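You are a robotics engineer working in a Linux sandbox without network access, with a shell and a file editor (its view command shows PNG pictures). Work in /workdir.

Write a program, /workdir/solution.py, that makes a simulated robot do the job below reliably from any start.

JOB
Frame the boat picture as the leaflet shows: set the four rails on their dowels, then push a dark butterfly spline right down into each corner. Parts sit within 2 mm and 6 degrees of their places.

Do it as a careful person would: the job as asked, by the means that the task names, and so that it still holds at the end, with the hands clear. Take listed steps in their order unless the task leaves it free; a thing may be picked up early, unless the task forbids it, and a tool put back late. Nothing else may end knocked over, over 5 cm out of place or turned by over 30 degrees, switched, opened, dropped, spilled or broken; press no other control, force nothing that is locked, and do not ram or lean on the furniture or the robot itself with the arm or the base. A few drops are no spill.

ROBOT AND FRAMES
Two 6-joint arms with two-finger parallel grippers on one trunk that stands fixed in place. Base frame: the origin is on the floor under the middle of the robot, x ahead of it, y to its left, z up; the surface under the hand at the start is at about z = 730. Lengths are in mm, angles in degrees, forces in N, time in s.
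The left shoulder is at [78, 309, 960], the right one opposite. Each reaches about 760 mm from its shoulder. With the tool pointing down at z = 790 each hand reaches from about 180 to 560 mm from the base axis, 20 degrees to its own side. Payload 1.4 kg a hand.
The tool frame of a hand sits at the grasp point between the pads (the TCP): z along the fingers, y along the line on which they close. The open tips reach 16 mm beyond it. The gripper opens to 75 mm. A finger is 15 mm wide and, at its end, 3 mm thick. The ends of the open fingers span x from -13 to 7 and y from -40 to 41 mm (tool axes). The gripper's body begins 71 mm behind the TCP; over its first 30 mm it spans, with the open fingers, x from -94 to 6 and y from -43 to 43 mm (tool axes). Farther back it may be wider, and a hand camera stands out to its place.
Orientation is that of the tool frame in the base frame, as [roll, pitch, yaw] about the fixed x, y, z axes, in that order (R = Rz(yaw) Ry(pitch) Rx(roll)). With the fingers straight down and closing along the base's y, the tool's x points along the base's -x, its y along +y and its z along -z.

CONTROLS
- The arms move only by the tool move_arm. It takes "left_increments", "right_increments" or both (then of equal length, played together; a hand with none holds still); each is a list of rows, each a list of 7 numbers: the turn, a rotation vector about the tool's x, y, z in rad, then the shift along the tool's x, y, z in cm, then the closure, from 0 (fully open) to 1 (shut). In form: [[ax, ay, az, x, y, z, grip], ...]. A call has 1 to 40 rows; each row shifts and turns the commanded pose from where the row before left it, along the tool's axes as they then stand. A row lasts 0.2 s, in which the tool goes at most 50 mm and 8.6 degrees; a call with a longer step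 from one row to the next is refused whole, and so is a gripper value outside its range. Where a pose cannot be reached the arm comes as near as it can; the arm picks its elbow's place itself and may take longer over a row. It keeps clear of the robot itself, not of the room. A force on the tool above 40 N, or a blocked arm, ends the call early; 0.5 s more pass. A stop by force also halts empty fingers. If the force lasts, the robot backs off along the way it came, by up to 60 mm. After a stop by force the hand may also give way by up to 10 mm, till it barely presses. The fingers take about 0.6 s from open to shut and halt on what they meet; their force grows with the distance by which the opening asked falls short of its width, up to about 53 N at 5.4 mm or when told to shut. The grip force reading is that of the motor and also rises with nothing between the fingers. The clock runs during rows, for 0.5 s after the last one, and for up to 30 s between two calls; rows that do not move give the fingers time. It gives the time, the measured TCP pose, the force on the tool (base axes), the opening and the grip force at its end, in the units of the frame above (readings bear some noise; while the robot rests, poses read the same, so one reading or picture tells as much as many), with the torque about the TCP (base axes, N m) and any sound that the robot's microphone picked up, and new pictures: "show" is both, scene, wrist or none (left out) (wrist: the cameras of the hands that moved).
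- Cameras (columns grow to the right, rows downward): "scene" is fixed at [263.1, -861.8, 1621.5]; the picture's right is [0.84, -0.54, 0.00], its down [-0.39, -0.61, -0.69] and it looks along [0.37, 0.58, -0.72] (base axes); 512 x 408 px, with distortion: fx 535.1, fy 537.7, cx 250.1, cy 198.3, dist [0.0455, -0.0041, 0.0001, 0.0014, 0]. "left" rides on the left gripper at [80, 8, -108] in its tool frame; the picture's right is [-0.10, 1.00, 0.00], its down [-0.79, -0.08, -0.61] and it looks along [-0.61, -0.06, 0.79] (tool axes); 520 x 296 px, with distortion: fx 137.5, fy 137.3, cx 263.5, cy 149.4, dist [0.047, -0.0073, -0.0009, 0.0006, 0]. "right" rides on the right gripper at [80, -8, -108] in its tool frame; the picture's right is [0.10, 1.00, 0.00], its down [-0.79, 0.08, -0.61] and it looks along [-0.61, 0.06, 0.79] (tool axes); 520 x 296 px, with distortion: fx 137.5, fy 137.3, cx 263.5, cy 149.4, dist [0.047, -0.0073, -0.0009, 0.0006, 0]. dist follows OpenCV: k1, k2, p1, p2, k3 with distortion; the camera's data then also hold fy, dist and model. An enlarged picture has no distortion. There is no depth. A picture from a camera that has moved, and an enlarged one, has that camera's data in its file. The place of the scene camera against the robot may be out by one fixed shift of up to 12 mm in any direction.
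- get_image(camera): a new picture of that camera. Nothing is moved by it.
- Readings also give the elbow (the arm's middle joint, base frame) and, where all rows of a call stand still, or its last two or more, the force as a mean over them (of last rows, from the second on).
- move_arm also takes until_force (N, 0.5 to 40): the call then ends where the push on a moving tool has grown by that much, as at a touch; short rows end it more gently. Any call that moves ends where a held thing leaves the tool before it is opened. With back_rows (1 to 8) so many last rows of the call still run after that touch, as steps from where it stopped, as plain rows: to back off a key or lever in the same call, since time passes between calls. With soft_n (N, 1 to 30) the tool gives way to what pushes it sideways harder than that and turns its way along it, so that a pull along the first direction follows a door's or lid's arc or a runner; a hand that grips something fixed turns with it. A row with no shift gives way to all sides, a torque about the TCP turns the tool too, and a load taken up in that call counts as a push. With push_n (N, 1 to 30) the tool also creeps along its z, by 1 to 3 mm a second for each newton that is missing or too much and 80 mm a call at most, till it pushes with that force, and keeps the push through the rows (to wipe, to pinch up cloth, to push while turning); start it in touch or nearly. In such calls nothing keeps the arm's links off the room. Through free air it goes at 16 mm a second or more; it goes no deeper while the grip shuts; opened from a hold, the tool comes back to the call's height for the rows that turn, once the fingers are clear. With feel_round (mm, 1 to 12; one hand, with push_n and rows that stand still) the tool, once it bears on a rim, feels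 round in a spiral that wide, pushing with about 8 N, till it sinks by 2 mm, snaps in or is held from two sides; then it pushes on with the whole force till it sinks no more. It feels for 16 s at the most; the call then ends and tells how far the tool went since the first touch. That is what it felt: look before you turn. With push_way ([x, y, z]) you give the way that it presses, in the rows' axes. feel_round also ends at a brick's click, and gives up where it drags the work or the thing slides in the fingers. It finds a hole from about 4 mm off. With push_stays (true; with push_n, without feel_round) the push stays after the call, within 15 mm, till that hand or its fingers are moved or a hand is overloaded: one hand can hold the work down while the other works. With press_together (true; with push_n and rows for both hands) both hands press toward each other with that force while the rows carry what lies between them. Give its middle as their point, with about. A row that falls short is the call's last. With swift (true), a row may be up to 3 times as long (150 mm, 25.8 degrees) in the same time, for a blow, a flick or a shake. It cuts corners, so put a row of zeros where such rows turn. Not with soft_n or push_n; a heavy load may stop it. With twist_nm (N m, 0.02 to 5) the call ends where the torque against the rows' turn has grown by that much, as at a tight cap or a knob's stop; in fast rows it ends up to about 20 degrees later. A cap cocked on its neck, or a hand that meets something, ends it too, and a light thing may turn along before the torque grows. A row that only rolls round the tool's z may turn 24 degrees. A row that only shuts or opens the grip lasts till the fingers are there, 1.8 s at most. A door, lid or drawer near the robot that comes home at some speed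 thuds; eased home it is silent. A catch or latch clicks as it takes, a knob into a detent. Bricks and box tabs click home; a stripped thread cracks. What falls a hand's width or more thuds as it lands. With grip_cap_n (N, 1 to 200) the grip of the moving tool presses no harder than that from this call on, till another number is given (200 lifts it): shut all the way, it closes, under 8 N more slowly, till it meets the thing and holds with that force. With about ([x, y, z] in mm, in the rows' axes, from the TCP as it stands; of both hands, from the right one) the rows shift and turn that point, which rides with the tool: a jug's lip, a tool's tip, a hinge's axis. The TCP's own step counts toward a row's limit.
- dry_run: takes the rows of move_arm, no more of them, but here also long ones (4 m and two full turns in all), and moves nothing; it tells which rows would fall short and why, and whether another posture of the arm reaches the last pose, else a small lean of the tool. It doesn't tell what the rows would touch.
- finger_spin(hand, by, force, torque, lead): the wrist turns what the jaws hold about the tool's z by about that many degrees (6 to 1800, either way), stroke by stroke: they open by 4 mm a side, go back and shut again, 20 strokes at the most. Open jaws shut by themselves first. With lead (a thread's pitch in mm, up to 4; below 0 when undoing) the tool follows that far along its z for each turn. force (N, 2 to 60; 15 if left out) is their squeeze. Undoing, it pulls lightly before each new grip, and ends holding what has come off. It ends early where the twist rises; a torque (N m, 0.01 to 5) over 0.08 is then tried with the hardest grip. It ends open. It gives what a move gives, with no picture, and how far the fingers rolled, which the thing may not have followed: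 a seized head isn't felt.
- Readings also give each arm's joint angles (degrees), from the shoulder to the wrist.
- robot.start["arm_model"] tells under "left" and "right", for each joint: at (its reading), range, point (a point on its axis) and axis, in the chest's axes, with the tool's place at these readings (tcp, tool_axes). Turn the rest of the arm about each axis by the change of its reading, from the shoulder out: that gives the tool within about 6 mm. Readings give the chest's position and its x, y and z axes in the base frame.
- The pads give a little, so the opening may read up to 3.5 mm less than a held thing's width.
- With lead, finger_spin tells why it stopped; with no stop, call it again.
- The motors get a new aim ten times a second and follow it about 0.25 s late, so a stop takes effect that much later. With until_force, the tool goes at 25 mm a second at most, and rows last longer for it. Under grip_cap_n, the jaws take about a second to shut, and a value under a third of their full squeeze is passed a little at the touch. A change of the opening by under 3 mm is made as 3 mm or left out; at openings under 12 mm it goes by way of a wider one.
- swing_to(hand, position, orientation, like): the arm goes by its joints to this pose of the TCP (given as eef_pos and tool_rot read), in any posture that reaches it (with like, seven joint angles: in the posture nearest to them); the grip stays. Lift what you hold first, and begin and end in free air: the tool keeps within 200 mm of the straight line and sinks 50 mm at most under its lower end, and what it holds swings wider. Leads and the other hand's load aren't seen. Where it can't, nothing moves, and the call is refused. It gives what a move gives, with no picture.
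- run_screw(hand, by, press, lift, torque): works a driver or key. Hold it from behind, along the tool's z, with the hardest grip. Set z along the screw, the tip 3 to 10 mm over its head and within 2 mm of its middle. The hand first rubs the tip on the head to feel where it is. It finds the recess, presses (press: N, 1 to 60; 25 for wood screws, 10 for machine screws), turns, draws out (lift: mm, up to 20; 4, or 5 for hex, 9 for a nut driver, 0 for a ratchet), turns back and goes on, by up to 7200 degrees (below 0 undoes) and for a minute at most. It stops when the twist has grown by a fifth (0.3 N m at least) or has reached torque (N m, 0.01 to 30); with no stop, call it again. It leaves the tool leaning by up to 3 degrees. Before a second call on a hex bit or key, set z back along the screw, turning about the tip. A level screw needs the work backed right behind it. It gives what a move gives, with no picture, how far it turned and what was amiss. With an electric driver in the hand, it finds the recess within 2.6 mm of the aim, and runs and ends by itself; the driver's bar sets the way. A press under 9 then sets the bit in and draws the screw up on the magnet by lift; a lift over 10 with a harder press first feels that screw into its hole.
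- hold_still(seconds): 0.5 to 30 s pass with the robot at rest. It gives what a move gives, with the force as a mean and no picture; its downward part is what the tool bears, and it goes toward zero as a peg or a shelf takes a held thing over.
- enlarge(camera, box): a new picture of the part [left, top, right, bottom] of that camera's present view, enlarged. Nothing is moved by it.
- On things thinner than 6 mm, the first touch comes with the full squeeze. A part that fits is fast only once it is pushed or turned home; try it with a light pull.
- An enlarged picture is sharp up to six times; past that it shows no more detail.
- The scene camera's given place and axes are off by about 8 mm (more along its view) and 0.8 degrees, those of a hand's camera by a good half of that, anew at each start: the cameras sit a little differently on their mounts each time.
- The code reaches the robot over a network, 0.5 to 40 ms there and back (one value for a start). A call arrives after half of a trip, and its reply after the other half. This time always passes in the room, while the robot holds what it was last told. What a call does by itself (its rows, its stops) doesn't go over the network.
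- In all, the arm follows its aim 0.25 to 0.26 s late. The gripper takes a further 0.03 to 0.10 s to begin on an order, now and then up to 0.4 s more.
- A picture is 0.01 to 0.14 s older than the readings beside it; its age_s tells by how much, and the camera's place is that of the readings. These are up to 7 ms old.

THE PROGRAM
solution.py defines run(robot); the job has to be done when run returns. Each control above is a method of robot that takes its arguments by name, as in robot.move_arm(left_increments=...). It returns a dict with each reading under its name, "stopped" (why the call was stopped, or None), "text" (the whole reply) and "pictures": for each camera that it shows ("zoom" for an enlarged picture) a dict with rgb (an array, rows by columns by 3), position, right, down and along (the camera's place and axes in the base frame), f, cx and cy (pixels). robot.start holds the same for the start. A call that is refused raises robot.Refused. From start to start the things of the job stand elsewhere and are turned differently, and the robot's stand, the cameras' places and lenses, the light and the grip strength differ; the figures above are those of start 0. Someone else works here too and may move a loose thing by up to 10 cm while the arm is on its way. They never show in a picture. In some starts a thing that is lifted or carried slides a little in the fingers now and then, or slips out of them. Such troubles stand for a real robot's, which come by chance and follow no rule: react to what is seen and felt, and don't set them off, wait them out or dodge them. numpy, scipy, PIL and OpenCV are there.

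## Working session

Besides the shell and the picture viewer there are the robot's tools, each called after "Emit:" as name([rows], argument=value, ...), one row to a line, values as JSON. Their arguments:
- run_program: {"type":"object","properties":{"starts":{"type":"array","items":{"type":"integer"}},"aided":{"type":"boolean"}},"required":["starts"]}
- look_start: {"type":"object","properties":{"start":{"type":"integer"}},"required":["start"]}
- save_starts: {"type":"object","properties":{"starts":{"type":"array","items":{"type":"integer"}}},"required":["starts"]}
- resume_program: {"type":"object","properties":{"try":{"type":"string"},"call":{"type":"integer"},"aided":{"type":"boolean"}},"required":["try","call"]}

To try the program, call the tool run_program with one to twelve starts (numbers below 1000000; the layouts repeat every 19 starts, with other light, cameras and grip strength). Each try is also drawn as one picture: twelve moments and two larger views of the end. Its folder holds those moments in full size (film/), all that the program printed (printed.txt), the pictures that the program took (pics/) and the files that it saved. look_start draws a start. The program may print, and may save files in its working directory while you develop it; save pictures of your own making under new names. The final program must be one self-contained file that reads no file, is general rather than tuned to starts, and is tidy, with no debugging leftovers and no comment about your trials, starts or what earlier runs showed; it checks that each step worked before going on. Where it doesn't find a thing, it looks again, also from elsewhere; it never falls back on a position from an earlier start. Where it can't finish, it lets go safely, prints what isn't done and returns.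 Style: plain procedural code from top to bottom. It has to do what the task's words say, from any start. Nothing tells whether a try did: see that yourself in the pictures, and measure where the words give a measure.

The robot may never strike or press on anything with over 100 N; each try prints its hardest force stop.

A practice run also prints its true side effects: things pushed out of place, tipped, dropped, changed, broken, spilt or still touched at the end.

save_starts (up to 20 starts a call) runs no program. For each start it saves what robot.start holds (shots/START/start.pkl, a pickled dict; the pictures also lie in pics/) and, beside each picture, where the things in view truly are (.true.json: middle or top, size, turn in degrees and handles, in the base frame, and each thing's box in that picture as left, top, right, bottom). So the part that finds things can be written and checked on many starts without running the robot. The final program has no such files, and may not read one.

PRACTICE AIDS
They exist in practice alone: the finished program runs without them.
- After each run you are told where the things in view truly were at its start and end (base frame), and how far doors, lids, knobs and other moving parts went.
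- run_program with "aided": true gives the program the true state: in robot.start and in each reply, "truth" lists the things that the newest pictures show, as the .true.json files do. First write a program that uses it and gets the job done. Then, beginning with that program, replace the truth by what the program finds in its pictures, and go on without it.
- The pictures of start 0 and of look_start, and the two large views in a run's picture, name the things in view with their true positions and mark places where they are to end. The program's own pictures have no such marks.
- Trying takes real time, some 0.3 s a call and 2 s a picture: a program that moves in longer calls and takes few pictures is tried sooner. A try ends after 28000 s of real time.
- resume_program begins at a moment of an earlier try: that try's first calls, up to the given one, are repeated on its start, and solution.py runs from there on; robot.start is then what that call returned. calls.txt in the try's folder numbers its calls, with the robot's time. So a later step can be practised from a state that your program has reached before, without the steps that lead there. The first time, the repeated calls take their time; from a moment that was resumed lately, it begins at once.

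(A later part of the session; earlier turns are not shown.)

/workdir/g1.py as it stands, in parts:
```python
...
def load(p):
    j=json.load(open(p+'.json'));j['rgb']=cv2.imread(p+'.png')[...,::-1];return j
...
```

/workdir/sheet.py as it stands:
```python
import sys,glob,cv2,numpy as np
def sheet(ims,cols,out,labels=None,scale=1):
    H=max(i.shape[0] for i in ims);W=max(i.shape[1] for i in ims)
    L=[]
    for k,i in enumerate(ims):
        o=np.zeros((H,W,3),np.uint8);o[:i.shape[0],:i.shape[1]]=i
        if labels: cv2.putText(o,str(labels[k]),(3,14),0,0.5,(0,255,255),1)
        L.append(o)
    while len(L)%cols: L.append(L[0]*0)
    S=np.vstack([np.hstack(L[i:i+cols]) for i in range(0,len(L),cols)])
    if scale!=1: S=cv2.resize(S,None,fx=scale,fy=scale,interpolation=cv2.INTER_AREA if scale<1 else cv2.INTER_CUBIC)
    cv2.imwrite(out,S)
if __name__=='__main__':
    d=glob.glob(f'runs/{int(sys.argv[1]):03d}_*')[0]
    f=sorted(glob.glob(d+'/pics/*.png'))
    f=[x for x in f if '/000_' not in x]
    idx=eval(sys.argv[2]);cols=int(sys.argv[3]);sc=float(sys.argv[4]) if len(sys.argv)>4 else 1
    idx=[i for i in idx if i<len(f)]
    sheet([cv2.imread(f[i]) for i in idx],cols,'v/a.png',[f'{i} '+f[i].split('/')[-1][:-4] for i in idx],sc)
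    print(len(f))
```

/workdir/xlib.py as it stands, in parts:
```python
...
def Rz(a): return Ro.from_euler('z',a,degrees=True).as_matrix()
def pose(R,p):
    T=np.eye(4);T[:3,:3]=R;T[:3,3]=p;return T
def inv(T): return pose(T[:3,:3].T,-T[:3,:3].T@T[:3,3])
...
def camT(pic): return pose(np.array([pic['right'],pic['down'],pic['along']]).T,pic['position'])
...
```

View /workdir/v/a.png

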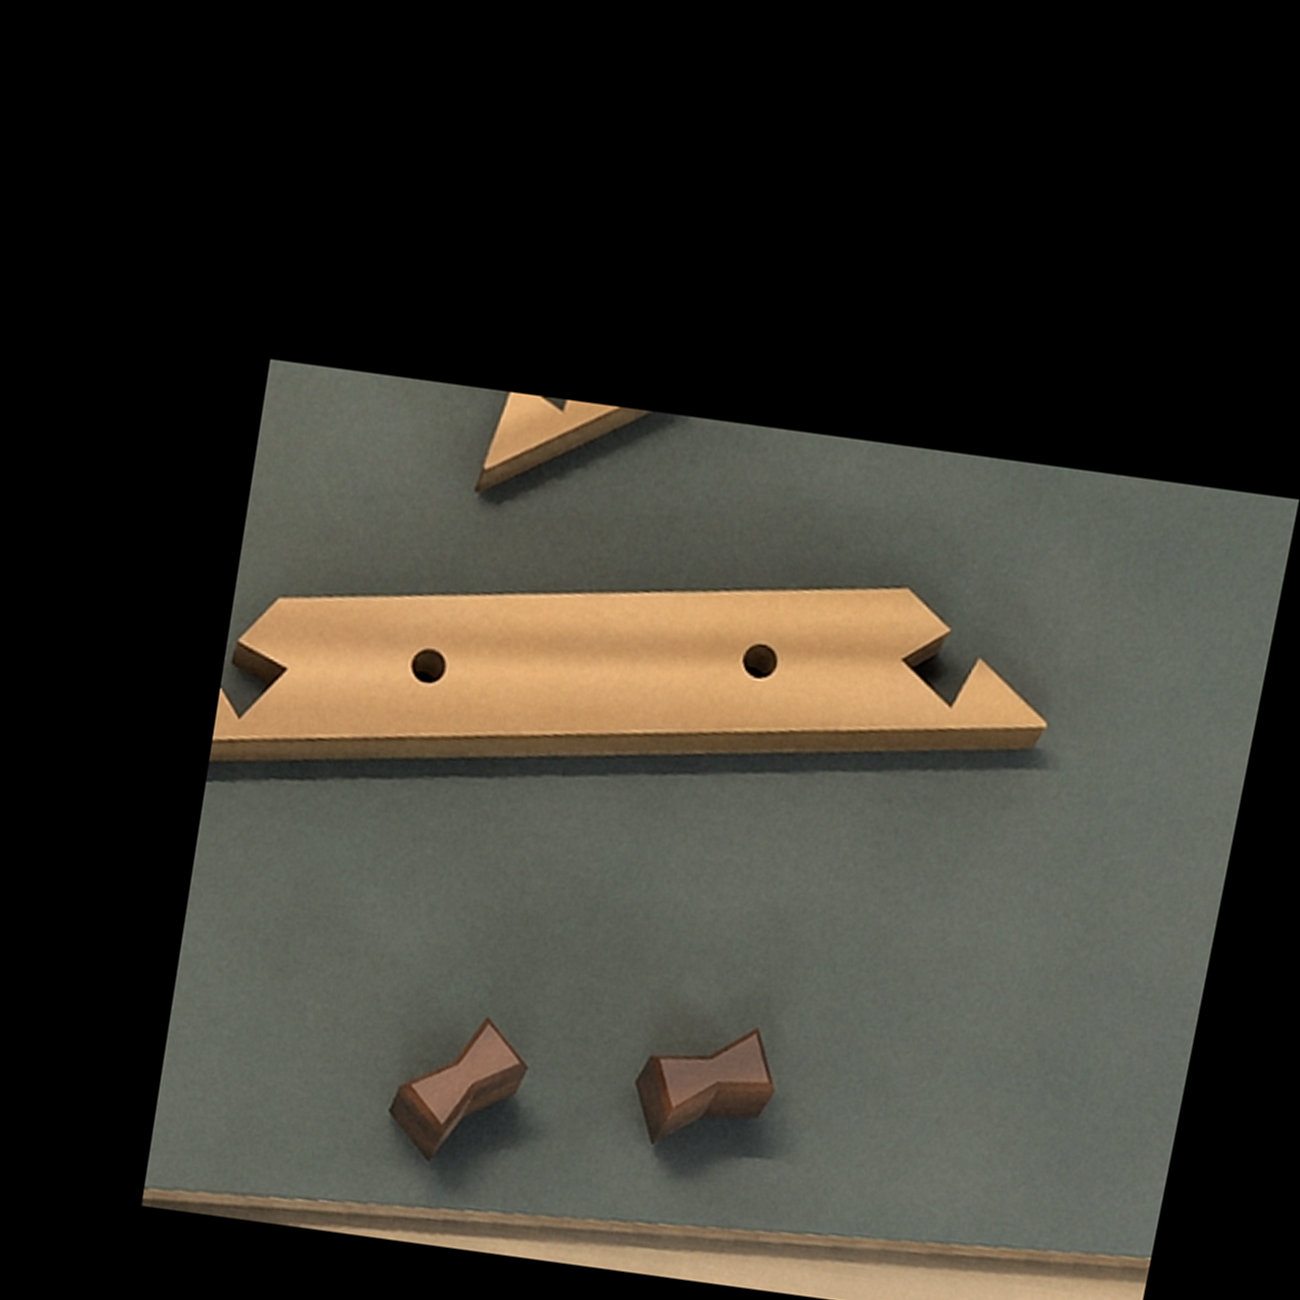

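```bash
cd /workdir; cat > trk.py <<'E'
from xlib import *
from scipy.ndimage import gaussian_filter1d
ANY,DARK,MAT=0,1,2
def tf(T,P): return P@T[:3,:3].T+T[:3,3]
def seg(a,b,step,kind,grp,trim=1.0):
    a=np.array(a,float);b=np.array(b,float);L=np.linalg.norm(b-a);n=max(1,int(round((L-2*trim)/step)))
    s=trim+(np.arange(n)+.5)/n*(L-2*trim);d=(b-a)/L
    return np.c_[a+s[:,None]*d,np.tile(d,(n,1)),np.full(n,kind),np.full(n,grp)]
def loop(poly,z,step,kind,grp,trim=1.0):
    return np.vstack([seg((*poly[i],z),(*poly[(i+1)%len(poly)],z),step,kind,grp,trim) for i in range(len(poly))])
def rect(a,b,c=(0,0)): return np.array([(-a,-b),(a,-b),(a,b),(-a,b)],float)+c
def circ(c,r,z,n,kind,grp):
    t=np.arange(n)*2*np.pi/n
    return np.c_[c[0]+r*np.cos(t),c[1]+r*np.sin(t),np.full(n,z),-np.sin(t),np.cos(t),np.zeros(n),np.full(n,kind),np.full(n,grp)]
def hidden(P,C,poly,z0,z1):
    d=C-P;L=np.linalg.norm(d,axis=1)
    dz=np.where(abs(d[:,2])<1e-6,1e-6,d[:,2])
    ta=(z0+.05-P[:,2])/dz;tb=(z1-.05-P[:,2])/dz
    t0=np.maximum(np.minimum(ta,tb),0.6/L);t1=np.minimum(np.maximum(ta,tb),1)
    a=P[:,:2]+t0[:,None]*d[:,:2];b=P[:,:2]+t1[:,None]*d[:,:2]
    u=poly[None]-a[:,None];v=np.roll(u,-1,1);e=(b-a)[:,None]
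    cr=lambda p,q:p[...,0]*q[...,1]-p[...,1]*q[...,0]
    uv=cr(u,v)
    cross=(cr(e,u)*cr(e,v)<0)&(uv*cr(u-e,v-e)<0)
    inside=(((u[...,1]>0)!=(v[...,1]>0))&(uv*(v[...,1]-u[...,1])>0)).sum(1)%2==1
    return (t1>t0)&(cross.any(1)|inside)
def prep(pic):
    rgb=pic['rgb'].astype(np.float32)
    return dict(img=np.sqrt(rgb+4),rgb=pic['rgb'],f=pic['f'],c=np.array([pic['cx'],pic['cy']])+OFF,T=camT(pic),mask=None)
OFF=0.0
def px(v,X): return X[:,:2]/np.maximum(X[:,2:3],1)*v['f']+v['c']
def measure(v,Tco,S,rng):
    X=tf(Tco,S[:,:3]);u=px(v,X);t=px(v,tf(Tco,S[:,:3]+.1*S[:,3:6]))-u
    t/=np.linalg.norm(t,axis=1,keepdims=True)+1e-9;n=np.c_[-t[:,1],t[:,0]]
    R=int(rng)+3;s=np.arange(-R,R+.1,.5);H,W=v['img'].shape[:2]
    ok=(X[:,2]>20)&(u[:,0]>3)&(u[:,0]<W-4)&(u[:,1]>3)&(u[:,1]<H-4)
    prof=0
    for k in(-1,0,1):
        g=((u+k*t)[:,None]+s[None,:,None]*n[:,None]).astype(np.float32)
        prof=prof+cv2.remap(v['img'],g[...,0],g[...,1],cv2.INTER_LINEAR,borderMode=cv2.BORDER_REPLICATE)/3
    d=gaussian_filter1d(prof,1.4,axis=1,order=1,mode='nearest')*2
    kind=S[:,6:7]
    r=np.where(kind==DARK,d.mean(2),np.where(kind==MAT,d[...,2]-.5*(d[...,0]+d[...,1]),np.sqrt((d*d).mean(2))))
    pk=np.zeros_like(r,bool);pk[:,1:-1]=(r[:,1:-1]>=r[:,:-2])&(r[:,1:-1]>r[:,2:])
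    sc=np.where(pk&(abs(s)<=rng)&(r>.08),np.sqrt(np.maximum(r,0))*np.exp(-.5*(s/(.7*rng))**2),0)
    j=np.clip(sc.argmax(1),1,len(s)-2);i=np.arange(len(S))
    a,b,c=r[i,j-1],r[i,j],r[i,j+1]
    off=s[j]+.25*(a-c)/np.minimum(a-2*b+c,-1e-6)
    if v['mask'] is not None:
        ui=np.clip(u,0,[W-1,H-1]).astype(int);ok&=v['mask'][ui[:,1],ui[:,0]]==0
    return ok,ok&(sc.max(1)>0),u,n,off,b,X
def visible(S,C,prisms):
    k=np.ones(len(S),bool)
    for p in prisms: k&=~hidden(S[:,:3],C,*p)
    return k
def step(T,d): return T@pose(Ro.from_rotvec(d[3:]).as_matrix(),d[:3])
def fit(views,model,T,rngs,sig=(30,30,30,.2,.2,.2),T0=None):
    T0=T if T0 is None else T0
    for rng in rngs:
        M=[]
        for v in views:
            Tco=inv(v['T'])@T;S=model(inv(Tco)[:3,3],rng)
            ok,got,u,n,off,r,X=measure(v,Tco,S,rng)
            M.append((v,S[got],u[got]+n[got]*off[got,None],n[got],np.minimum(r[got]/.5,1),ok.sum()))
        for it in range(4):
            e0=inv(T0)@T;e0=np.r_[e0[:3,3],Ro.from_matrix(e0[:3,:3]).as_rotvec()]
            A=np.diag(1/np.array(sig)**2);g=-A@e0;res=[]
            for v,S,q,n,w,_ in M:
                Tco=inv(v['T'])@T;X=tf(Tco,S[:,:3]);e=((q-px(v,X))*n).sum(1)
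                G=np.c_[n,-(n*X[:,:2]).sum(1)/X[:,2]]*(v['f']/X[:,2:3])@Tco[:3,:3]
                J=np.c_[G,np.cross(S[:,:3],G)]
                sc=max(.5,rng*.5*.7**it);ww=w/(1+(e/sc)**2)**2/max(1,sc)**2
                A+=J.T@(J*ww[:,None]);g+=J.T@(e*ww);res.append(e)
            T=step(T,np.linalg.solve(A,g))
    e=np.concatenate(res)
    return T,dict(M=M,A=A,score=(abs(e)<1).sum()/max(1,sum(m[5] for m in M)),n=(abs(e)<1).sum())
def draw(v,model,T,sc=2):
    im=cv2.resize(v['rgb'][...,::-1],None,fx=sc,fy=sc,interpolation=cv2.INTER_CUBIC)
    Tco=inv(v['T'])@T;S=model(inv(Tco)[:3,3],1.5)
    ok,got,u,n,off,r,X=measure(v,Tco,S,2)
    for i in np.where(ok)[0]:
        cv2.circle(im,tuple(int(x) for x in ((u[i]+.5)*sc-.5)*8),8,(0,255,0) if got[i] and abs(off[i])<.7 else (0,0,255),-1,cv2.LINE_AA,3)
    return im
def dowel(c,C,r,h,ch,grp):
    d=C[:2]-c;a=np.arctan2(d[1],d[0]);out=[]
    el=np.arctan2(C[2]-h,np.hypot(*d))
    for sg in(1,-1):
        p=c+r*np.array([np.cos(a+sg*np.pi/2),np.sin(a+sg*np.pi/2)])
        A,B=(*p,0),(*p,h-ch)
        out.append(seg(*((A,B) if sg>0 else (B,A)),2,DARK,grp))
    for t0,z,rr,g in((a,0,r,1),(a+np.pi,h-ch,r,2)):
        t=t0+np.array([-.8,-.4,0,.4,.8]);n=5
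        out.append(np.c_[c[0]+rr*np.cos(t),c[1]+rr*np.sin(t),np.full(n,z),-np.sin(t),np.cos(t),np.zeros(n),np.full(n,DARK),np.full(n,grp+g)])
    return np.vstack(out)
PP=dict(bx=110,by=91,bz=10,mx=81.5,my=62.5,mz=1.,dlx=52,dly=77,dsx=96,dsy=33,dr=3,dh=12,kp=19.05,kz=18,ka=6.3,kb=6.3,kx=0,ky=0,kbot=9,kbz=1)
def picture_S(p,C):
    out=[loop(rect(p['mx'],p['my']),p['mz'],3,MAT,0),loop(rect(p['bx'],p['by']),0,4,ANY,1),loop(rect(p['bx'],p['by']),-p['bz'],4,ANY,2)]
    for sx in(-1,1):
        for sy in(-1,1):
            out+=[dowel(np.array([sx*p['dlx'],sy*p['dly']]),C,p['dr'],p['dh'],1,3),dowel(np.array([sx*p['dsx'],sy*p['dsy']]),C,p['dr'],p['dh'],1,3)]
    for i in range(-3,4):
        for j in range(-2,3):
            out.append(loop(rect(p['ka'],p['kb'],(i*p['kp']+p['kx'],j*p['kp']+p['ky'])),p['kz'],4,ANY,6,2))
    return np.vstack(out)
def picture_model(p):
    def m(C,rng):
        S=picture_S(p,C);S=np.c_[S,np.arange(len(S))]
        if rng>5: S=S[S[:,7]==0]
        return S[visible(S,C,[(rect(p['bx'],p['by']),-p['bz'],0),(rect(64,45),0,p['kz']-.5)])]
    return m
E
cat > g2.py <<'E'
from trk import *
from sheet import sheet
log=pickle.load(open('runs/004_start5/log.pkl','rb'))
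Z=[r['pictures']['zoom'] for n,k,r in log if n=='enlarge']
To=pose(Rz(-90),[516,19,740]);ims=[]
m=picture_model(PP)
for i in range(0,22,2):
    vs=[prep(Z[i]),prep(Z[i+1])]
    for v in vs:
        x=v['rgb'].astype(int);v['mask']=cv2.dilate(cv2.morphologyEx(((x.max(2)<115)&(x.max(2)-x.min(2)<22)).astype(np.uint8),cv2.MORPH_OPEN,np.ones((3,3))),np.ones((5,5)))
    T,info=fit(vs[:1],m,To,[25,20,12,8,6,4,3])
    T,info=fit(vs,m,T,[4,3,2,2])
    E=To@inv(T);Tc=vs[0]['T'];Tt=E@Tc
    tcp=Tc[:3,3]+134*Tc[:3,2]
    print(i,round(info['score'],2),'cam',Tt[:3,3]-Tc[:3,3],'tcp',tf(E,tcp[None])[0]-tcp,'rot',Ro.from_matrix(E[:3,:3]).as_rotvec(degrees=True),'in cam',Tc[:3,:3].T@Ro.from_matrix(E[:3,:3]).as_rotvec(degrees=True))
    if i in(0,4,20): ims+=[draw(v,m,T) for v in vs]
sheet(ims,2,'v/a.png',scale=.8)
E
python3 g2.py
```

```text
0 0.77 cam [-3.17  1.76 -4.13] tcp [-3.69  5.87 -5.08] rot [-0.99  0.63  3.28] in cam [ 0.54  1.73 -2.97]
2 0.75 cam [-6.45  2.77 -6.46] tcp [-4.34  5.96 -6.4 ] rot [-0.88  0.52  3.18] in cam [-0.    1.64 -2.91]
4 0.73 cam [-3.01  7.08 -5.21] tcp [ 1.05  4.9  -3.66] rot [-1.04  0.32  3.18] in cam [-1.05  1.8  -2.64]
6 0.73 cam [ 0.82 13.02 -8.28] tcp [ 3.49  7.23 -5.58] rot [-1.54  1.01  3.69] in cam [-1.87  2.3  -2.86]
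8 0.79 cam [ 0.26 -2.9  -6.23] tcp [-4.27  1.26 -6.88] rot [-0.21  0.32  3.52] in cam [ 0.46  2.6  -2.35]
10 0.8 cam [-7.69  2.83 -6.88] tcp [-3.54  5.7  -5.33] rot [-0.72 -0.8   3.41] in cam [-1.03  2.01 -2.77]
12 0.7 cam [-6.4   3.23 -7.07] tcp [-3.94  6.27 -6.57] rot [-1.12  0.39  3.18] in cam [-0.25  1.67 -2.95]
14 0.69 cam [-8.84  2.52 -8.09] tcp [-5.17  6.87 -6.7 ] rot [-1.31  0.05  3.29] in cam [-0.59  2.43 -2.51]
16 0.75 cam [-8.48  0.69 -7.93] tcp [-3.98  4.29 -6.48] rot [-0.37 -0.95  3.48] in cam [-0.96  2.35 -2.59]
18 0.73 cam [-4.68 11.21 -8.03] tcp [ 1.14  8.21 -5.89] rot [-1.49 -0.27  3.69] in cam [-1.46  2.56 -2.69]
20 0.78 cam [-0.88 -4.38 -4.6 ] tcp [-4.48 -0.61 -4.41] rot [0.25 0.06 3.34] in cam [-0.09  2.23 -2.5 ]
```

View /workdir/v/a.png

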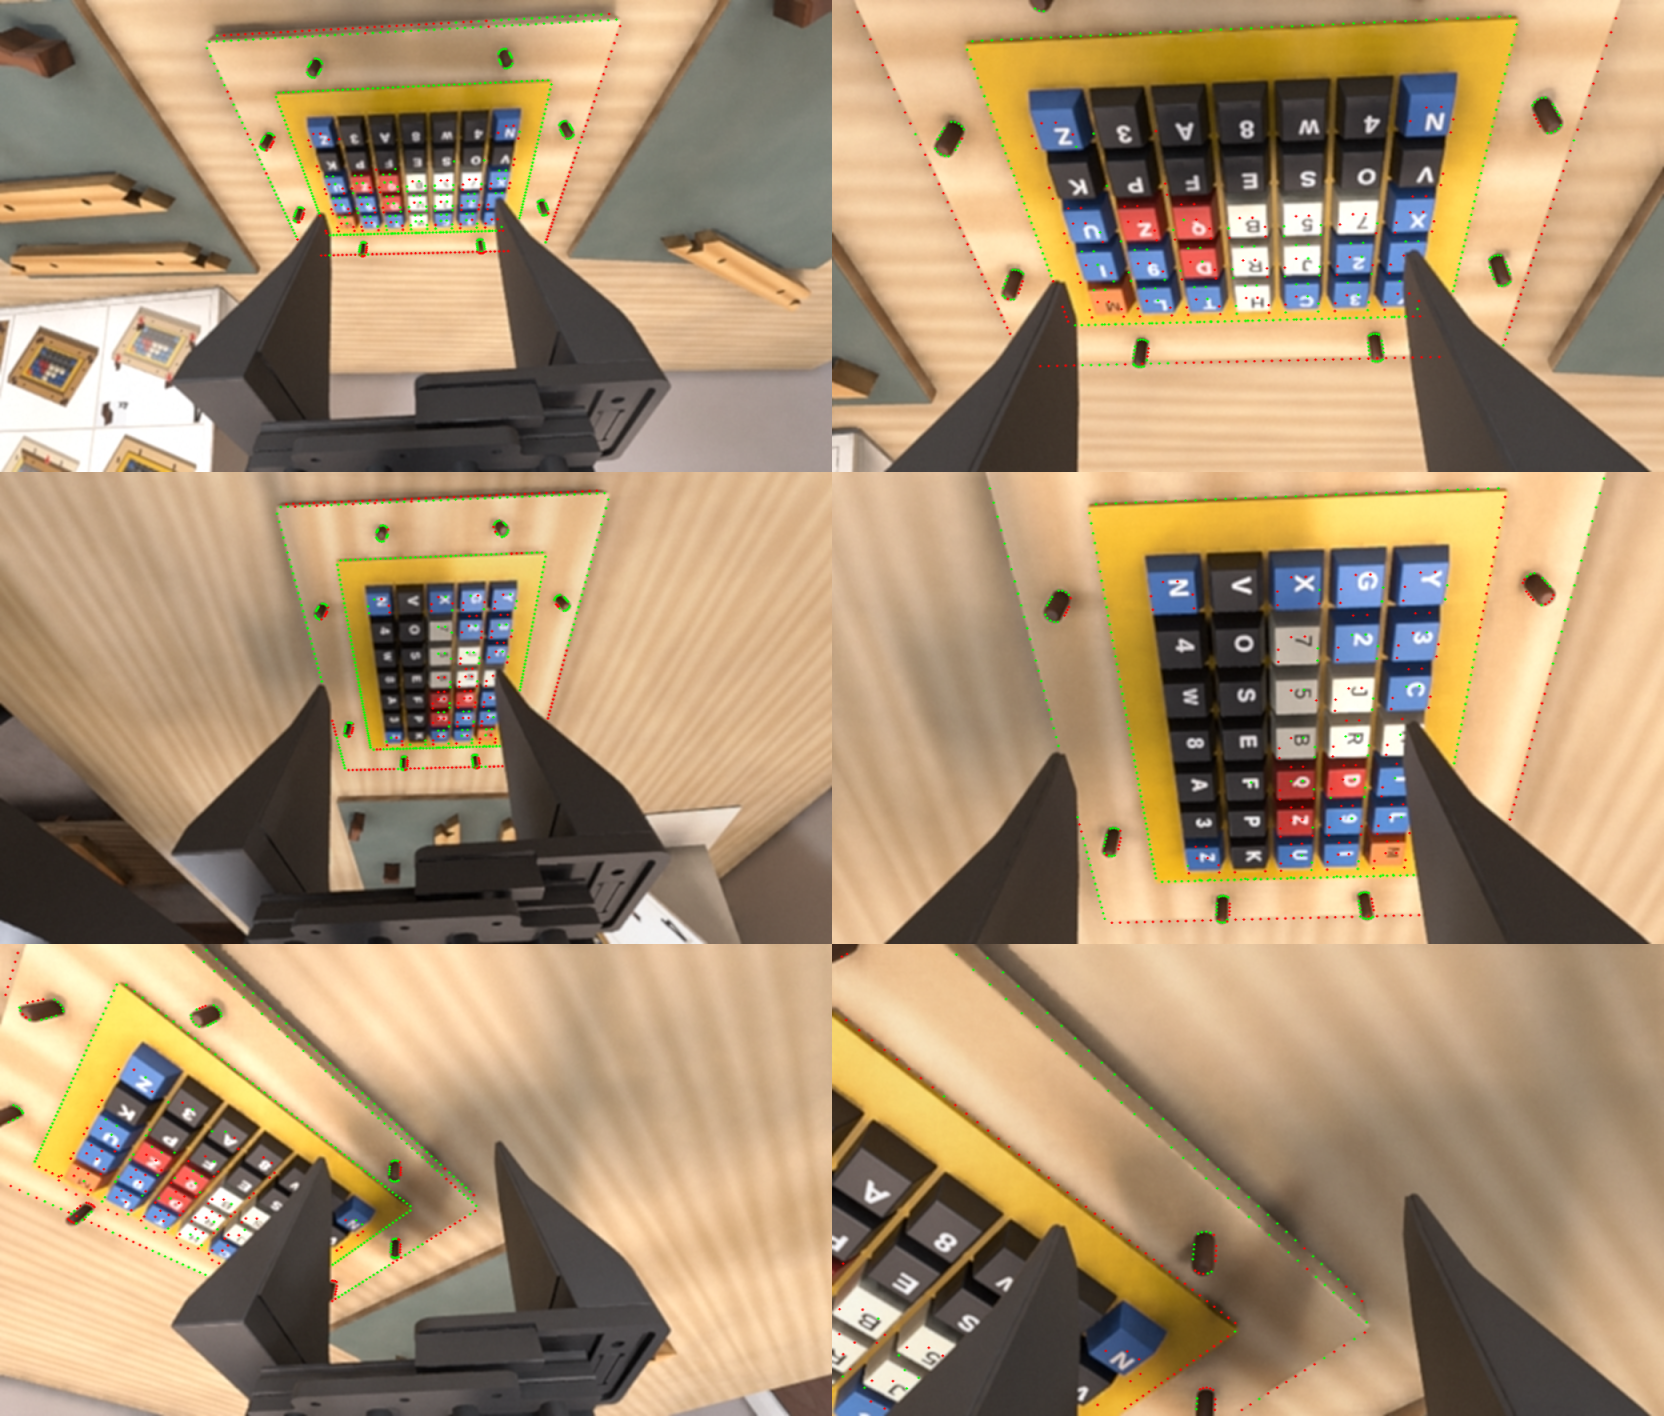

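```bash
cd /workdir; cat > ba.py <<'E'
from trk import *
import trk
def bundle(groups,Sfun,modelf,p,names,rngs,verbose=True):
    "groups: list of [views,T]"
    for rng in rngs:
        m=modelf(p);n=len(names)+2;A=np.eye(n)*1e-2;g=np.zeros(n);tot=0;cnt=0
        for G in groups:
            G[1],info=fit(G[0],m,G[1],[rng],sig=(30,30,30,.3,.3,.3))
            Js=[];Jp=[];es=[];ws=[]
            for v,S,q,nn,w,_ in info['M']:
                Tco=inv(v['T'])@G[1];C=inv(Tco)[:3,3];idx=S[:,-1].astype(int)
                X=tf(Tco,S[:,:3]);e=((q-px(v,X))*nn).sum(1)
                Gm=np.c_[nn,-(nn*X[:,:2]).sum(1)/X[:,2]]*(v['f']/X[:,2:3])@Tco[:3,:3]
                S0=Sfun(p,C)
                cols=[]
                for k in names:
                    p2=dict(p);p2[k]+=1e-4;S1=Sfun(p2,C)
                    cols.append((Gm*(S1[idx,:3]-S0[idx,:3])).sum(1)/1e-4 if len(S1)==len(S0) else 0*e)
                cols+=[nn[:,0],nn[:,1]]
                Js.append(np.c_[Gm,np.cross(S[:,:3],Gm)]);Jp.append(np.array(cols).T);es.append(e);ws.append(w/(1+(e/(rng*.4))**2)**2)
            Js=np.vstack(Js);Jp=np.vstack(Jp);e=np.concatenate(es);w=np.concatenate(ws)[:,None]
            B=Js.T@(Jp*w);Ai=np.linalg.inv(Js.T@(Js*w)+1e-6*np.eye(6))
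            A+=Jp.T@(Jp*w)-B.T@Ai@B;g+=Jp.T@(e*w[:,0])-B.T@Ai@(Js.T@(e*w[:,0]));tot+=np.median(abs(e));cnt+=1
        A[-1,-1]+=1e9;A[-2,-2]+=1e9
        d=np.linalg.solve(A,g)
        for k,x in zip(names,d): p[k]+=x
        if verbose: print(rng,round(tot/cnt,3),{k:round(float(p[k]),2) for k in names})
    return p
E
cat > g3.py <<'E'
from ba import *
from sheet import sheet
log=pickle.load(open('runs/004_start5/log.pkl','rb'))
Z=[r['pictures']['zoom'] for n,k,r in log if n=='enlarge']
# pixel-centre convention: compare two zooms of the same view
for a,b in((0,1),(4,5),(20,21),(21,22),(23,24),(27,28)):
    A,B=Z[a],Z[b];s=A['f']/B['f']
    M=np.float32([[1/s,0,B['cx']-A['cx']/s],[0,1/s,B['cy']-A['cy']/s]])
    ga=cv2.cvtColor(A['rgb'],7).astype(np.float32);gb=cv2.cvtColor(B['rgb'],7).astype(np.float32)
    Mi=cv2.invertAffineTransform(M)
    cc,W=cv2.findTransformECC(cv2.GaussianBlur(gb,(0,0),.8/s),ga,Mi.copy(),cv2.MOTION_AFFINE,(3,100,1e-6),None,1)
    c=np.array([260,148,1]);print(round(s,3),round(cc,4),(W@c-Mi@c)/(1-s),W[0,0]/Mi[0,0],W[1,1]/Mi[1,1])
To=pose(Rz(-90),[516,19,740]);PP['kz']=13;m=picture_model(PP);G=[]
for i in range(0,22,2):
    vs=[prep(Z[i]),prep(Z[i+1])]
    T,info=fit(vs[:1],m,To,[25,20,12,8,6,4,3])
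    G.append([vs,T])
bundle(G,picture_S,picture_model,PP,'bx by bz mx my mz dly dsx dsy dr dh kp kz ka kb kx ky'.split(),[4,4,3,3,2,2,2,1.5,1.5])
m=picture_model(PP)
sheet([draw(G[i][0][1],m,G[i][1],3) for i in(0,2)],1,'v/a.png')
E
python3 g3.py
```

```text
0.501 0.9964 [-0.42 -0.35] 1.000545 1.0000305
0.501 0.9969 [-0.42 -0.44] 0.9997751 0.9999932
0.501 0.9961 [-0.37 -0.25] 1.001051 1.000834
0.512 0.9974 [-0.03 -0.17] 1.0008117 0.99818814
0.257 0.9978 [-0.12 -0.49] 1.0036643 1.0020986
0.257 0.9942 [-0.33 -0.22] 1.0032401 0.9936586
4 0.513 {'bx': 110.0, 'by': 91.22, 'bz': 10.72, 'mx': 81.58, 'my': 62.65, 'mz': 1.61, 'dly': 77.24, 'dsx': 96.25, 'dsy': 33.11, 'dr': 2.82, 'dh': 12.0, 'kp': 19.17, 'kz': 12.62, 'ka': 6.68, 'kb': 6.96, 'kx': 0.07, 'ky': -0.23}
4 0.324 {'bx': 110.0, 'by': 91.18, 'bz': 10.85, 'mx': 81.61, 'my': 62.65, 'mz': 1.81, 'dly': 77.26, 'dsx': 96.31, 'dsy': 33.1, 'dr': 2.75, 'dh': 12.0, 'kp': 19.21, 'kz': 12.58, 'ka': 6.78, 'kb': 7.14, 'kx': 0.05, 'ky': -0.16}
3 0.282 {'bx': 110.0, 'by': 91.15, 'bz': 10.88, 'mx': 81.61, 'my': 62.63, 'mz': 1.9, 'dly': 77.25, 'dsx': 96.31, 'dsy': 33.09, 'dr': 2.71, 'dh': 12.0, 'kp': 19.21, 'kz': 12.61, 'ka': 6.79, 'kb': 7.18, 'kx': 0.05, 'ky': -0.1}
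3 0.276 {'bx': 110.0, 'by': 91.13, 'bz': 10.88, 'mx': 81.6, 'my': 62.63, 'mz': 1.95, 'dly': 77.24, 'dsx': 96.31, 'dsy': 33.09, 'dr': 2.69, 'dh': 12.0, 'kp': 19.21, 'kz': 12.65, 'ka': 6.79, 'kb': 7.19, 'kx': 0.04, 'ky': -0.08}
2 0.265 {'bx': 110.0, 'by': 91.11, 'bz': 10.89, 'mx': 81.59, 'my': 62.61, 'mz': 2.0, 'dly': 77.23, 'dsx': 96.29, 'dsy': 33.08, 'dr': 2.66, 'dh': 12.0, 'kp': 19.21, 'kz': 12.69, 'ka': 6.79, 'kb': 7.2, 'kx': 0.05, 'ky': -0.06}
2 0.262 {'bx': 110.0, 'by': 91.1, 'bz': 10.88, 'mx': 81.58, 'my': 62.6, 'mz': 2.03, 'dly': 77.22, 'dsx': 96.29, 'dsy': 33.08, 'dr': 2.64, 'dh': 12.0, 'kp': 19.2, 'kz': 12.71, 'ka': 6.79, 'kb': 7.2, 'kx': 0.05, 'ky': -0.05}
2 0.262 {'bx': 110.0, 'by': 91.08, 'bz': 10.88, 'mx': 81.58, 'my': 62.6, 'mz': 2.05, 'dly': 77.21, 'dsx': 96.28, 'dsy': 33.08, 'dr': 2.63, 'dh': 12.0, 'kp': 19.2, 'kz': 12.73, 'ka': 6.79, 'kb': 7.21, 'kx': 0.04, 'ky': -0.04}
1.5 0.253 {'bx': 110.0, 'by': 91.07, 'bz': 10.89, 'mx': 81.57, 'my': 62.59, 'mz': 2.08, 'dly': 77.21, 'dsx': 96.28, 'dsy': 33.08, 'dr': 2.62, 'dh': 12.0, 'kp': 19.2, 'kz': 12.75, 'ka': 6.8, 'kb': 7.21, 'kx': 0.04, 'ky': -0.03}
1.5 0.25 {'bx': 110.0, 'by': 91.05, 'bz': 10.89, 'mx': 81.56, 'my': 62.59, 'mz': 2.1, 'dly': 77.2, 'dsx': 96.27, 'dsy': 33.08, 'dr': 2.61, 'dh': 12.0, 'kp': 19.2, 'kz': 12.76, 'ka': 6.8, 'kb': 7.21, 'kx': 0.04, 'ky': -0.02}
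```

View /workdir/v/a.png

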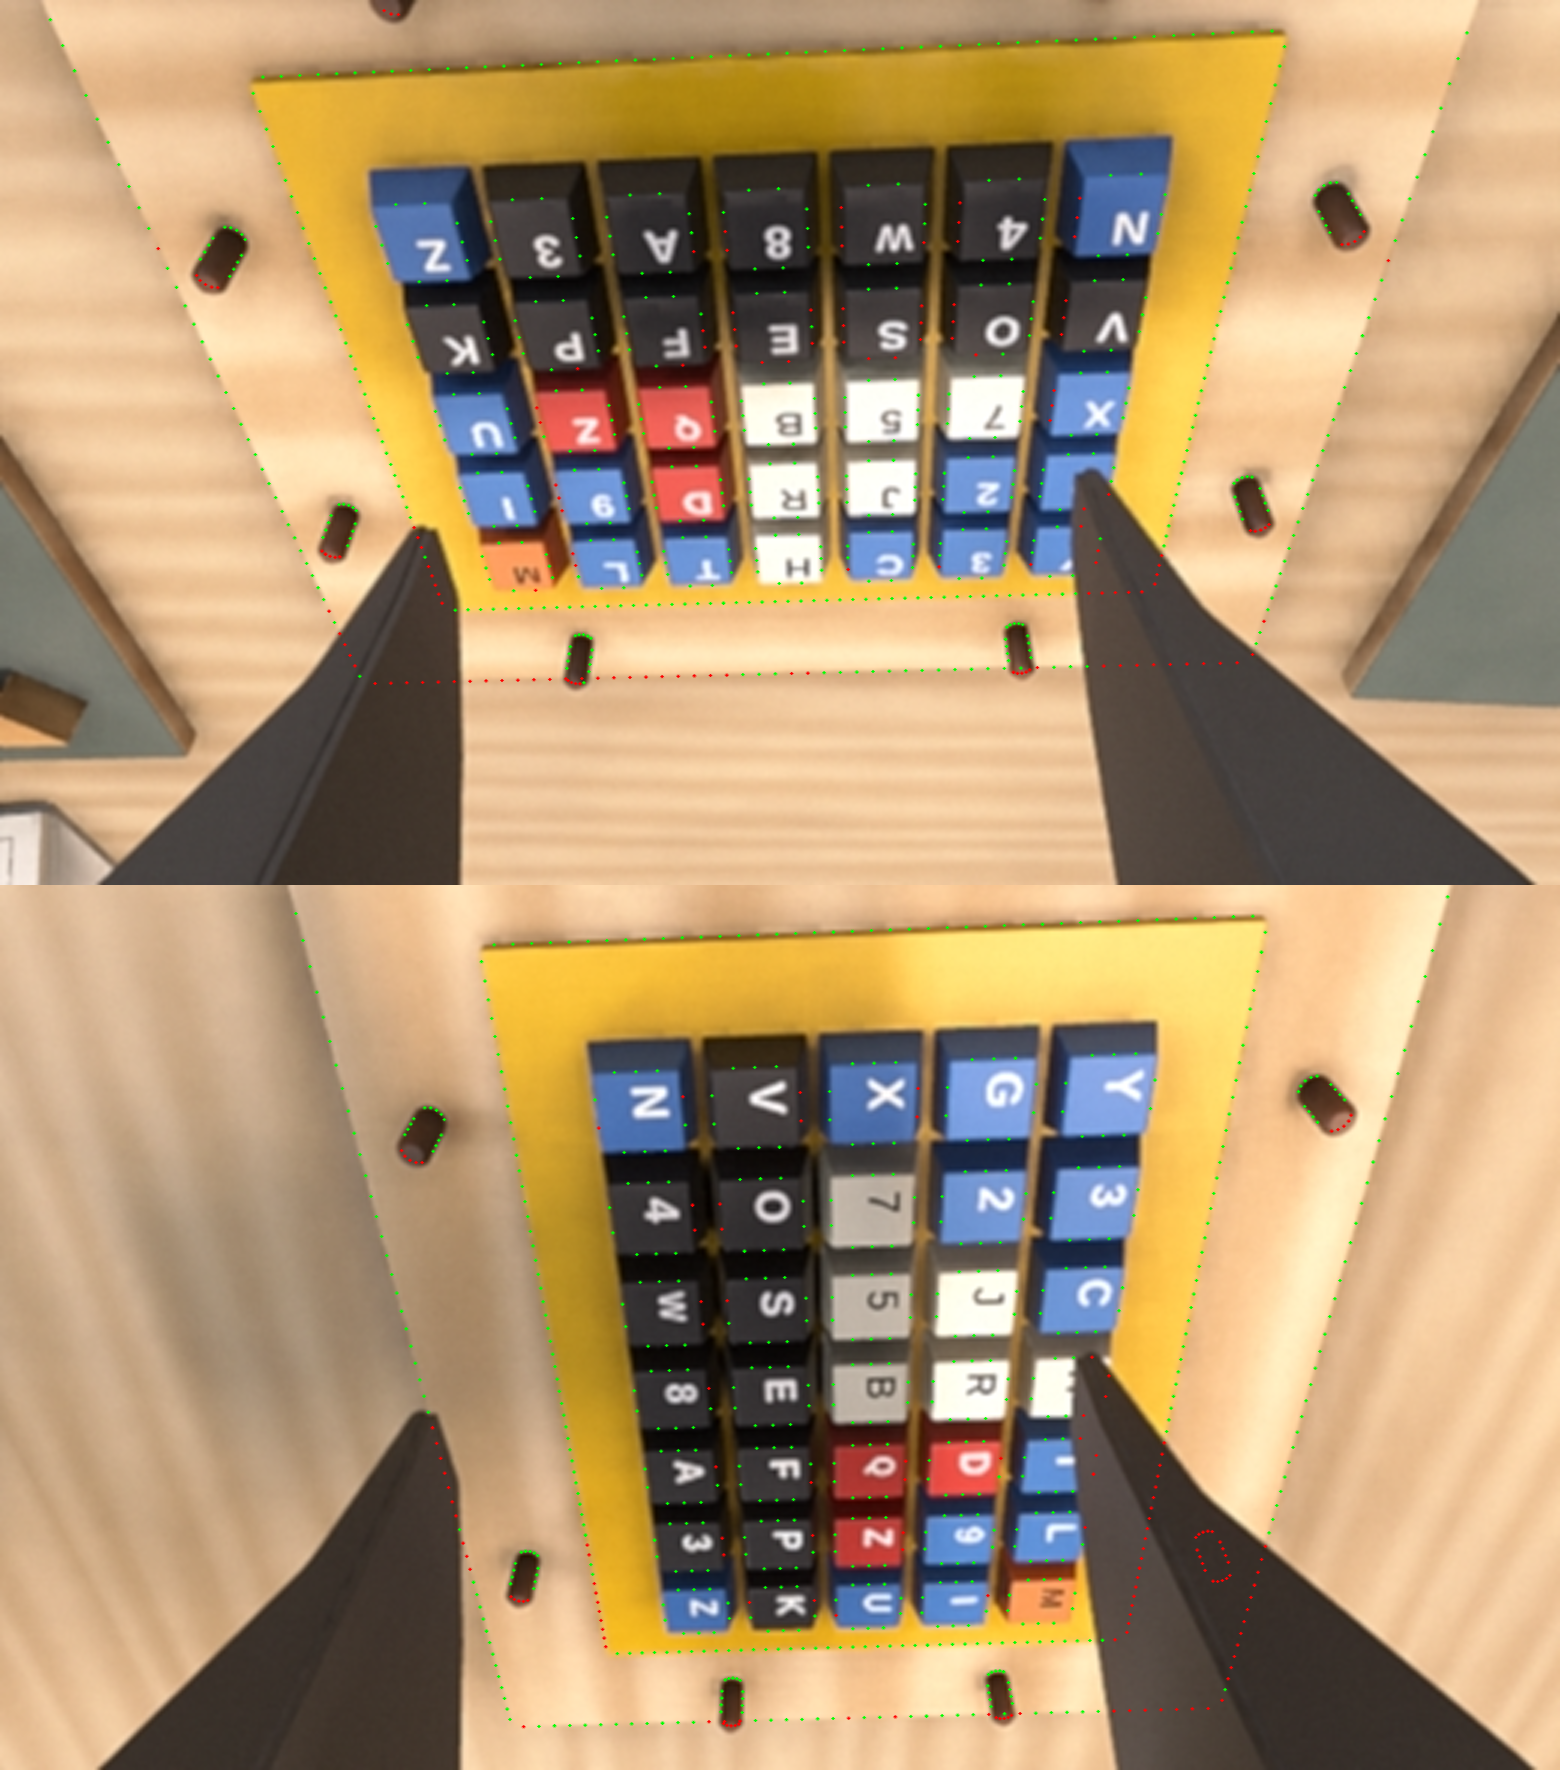

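```bash
cd /workdir; sed -i 's/^OFF=0.0/OFF=-0.5/' trk.py; cat >> trk.py <<'E'
PP.update({'bz': 11.3, 'mx': 81.5, 'my': 62.5, 'mz': 2.1, 'dr': 2.9, 'dh': 15.3, 'kp': 19.2, 'kz': 12.76, 'ka': 6.8, 'kb': 7.21})
RP=dict(hl=52,hs=33,ol=110,os=91,w=14,h=14.,hr=3.4,g=0.2,n0=16,na=4.2,nb=6.8,nd=11.4,cut=.7)
def rail_poly(p,long):
    "outer side is +y"
    o=p['ol'] if long else p['os'];w=p['w'];s=np.sqrt(.5)
    u=np.array([s,s]);n=np.array([-s,s]);A=np.array([o-28,-14.])
    m=lambda a,d:A+a*u+d*n
    k=p['g']/s
    half=[(o-14-w-k,-w),m(p['n0']-p['na'],p['g']),m(p['n0']-p['nb'],p['nd']),m(p['n0']+p['nb'],p['nd']),m(p['n0']+p['na'],p['g']),(o-14+w-k,w)]
    half=np.array(half,float)
    return np.vstack([half,half[::-1]*(-1,1)])
def rail_S(p,C,long):
    poly=rail_poly(p,long);h=p['h']/2;hx=p['hl'] if long else p['hs']
    out=[loop(poly,h,2.3,ANY,0),loop(poly,-h,2.3,ANY,1)]+[seg((*q,-h),(*q,h),2.3,ANY,2) for q in poly]
    out+=[circ((s*hx,0),p['hr'],h,16,DARK,3) for s in(-1,1)]
    return np.vstack(out)
def rail_model(p,long):
    def m(C,rng):
        S=rail_S(p,C,long);S=np.c_[S,np.arange(len(S))]
        return S[visible(S,C,[(rail_poly(p,long),-p['h']/2,p['h']/2)])]
    return m
SP=dict(l=11,e=6.5,w=3.9,h=12,cz=3.,cl=.3,cw=1.,cz2=3.1,cl2=.3,cw2=1.)
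def spline_poly(l,e,w): return np.array([(l,-e),(l,e),(0,w),(-l,e),(-l,-e),(0,-w)],float)
def spline_S(p,C):
    b=spline_poly(p['l'],p['e'],p['w']);h=p['h']
    t=spline_poly(p['l']-p['cl'],p['e']-p['cw'],p['w']-p['cw']);t2=spline_poly(p['l']-p['cl2'],p['e']-p['cw2'],p['w']-p['cw2'])
    out=[loop(t,h,1.1,ANY,0,.7),loop(t2,-h,1.1,ANY,1,.7),loop(b,h-p['cz'],1.1,ANY,2,.7)]
    for q,a,c in zip(b,t,t2): out+=[seg((*q,-h+p['cz2']),(*q,h-p['cz']),1.1,ANY,3,.3),seg((*q,h-p['cz']),(*a,h),1.1,ANY,4,.3),seg((*q,p['cz2']-h),(*c,-h),1.1,ANY,5,.3)]
    return np.vstack(out)
def spline_model(p):
    def m(C,rng):
        S=spline_S(p,C);S=np.c_[S,np.arange(len(S))];h=p['h']
        return S[visible(S,C,[(spline_poly(p['l']-.05,p['e']-.05,p['w']-.05),-h+p['cz2'],h-p['cz']),(spline_poly(p['l']-p['cl'],p['e']-p['cw'],p['w']-p['cw']),-h,h)])]
    return m
E
cat > g3.py <<'E'
from ba import *
from sheet import sheet
log=pickle.load(open('runs/004_start5/log.pkl','rb'))
Z=[r['pictures']['zoom'] for n,k,r in log if n=='enlarge']
To=pose(Rz(-90),[516,19,740]);m=picture_model(PP);G=[]
for i in range(0,22,2):
    vs=[prep(Z[i]),prep(Z[i+1])]+([prep(Z[22])] if i==20 else [])
    T,info=fit(vs[:1],m,To,[25,20,12,8,6,4,3])
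    G.append([vs,T])
bundle(G,picture_S,picture_model,PP,'bx by bz mx my mz dlx dly dsy dr dh kp kz ka kb kx ky'.split(),[3,3,2,2,2,1.5,1.5,1.5,1.5,1.5,1.5,1.5],False)
print({k:round(float(v),2) for k,v in PP.items()})
m=picture_model(PP)
ims=[draw(G[10][0][2],m,G[10][1],3)[400:,300:1000]]
ims+=[cv2.resize(Z[i]['rgb'][...,::-1],None,fx=4,fy=4,interpolation=cv2.INTER_CUBIC)[y:y+650,x:x+700] for i,x,y in((24,750,230),(26,650,400))]
ims+=[cv2.resize(Z[22]['rgb'][...,::-1],None,fx=8,fy=8,interpolation=cv2.INTER_CUBIC)[1600:2250,1300:2000]]
sheet([(255*(i/255.)**.6).astype(np.uint8) for i in ims],2,'v/a.png')
E
python3 g3.py
```

```text
{'bx': 110.0, 'by': 90.99, 'bz': 10.82, 'mx': 81.54, 'my': 62.61, 'mz': 2.21, 'dlx': 52.11, 'dly': 77.1, 'dsx': 96.0, 'dsy': 33.03, 'dr': 2.6, 'dh': 13.65, 'kp': 19.19, 'kz': 12.88, 'ka': 6.8, 'kb': 7.21, 'kx': 0.02, 'ky': -0.01, 'kbot': 9.0, 'kbz': 1.0}
```

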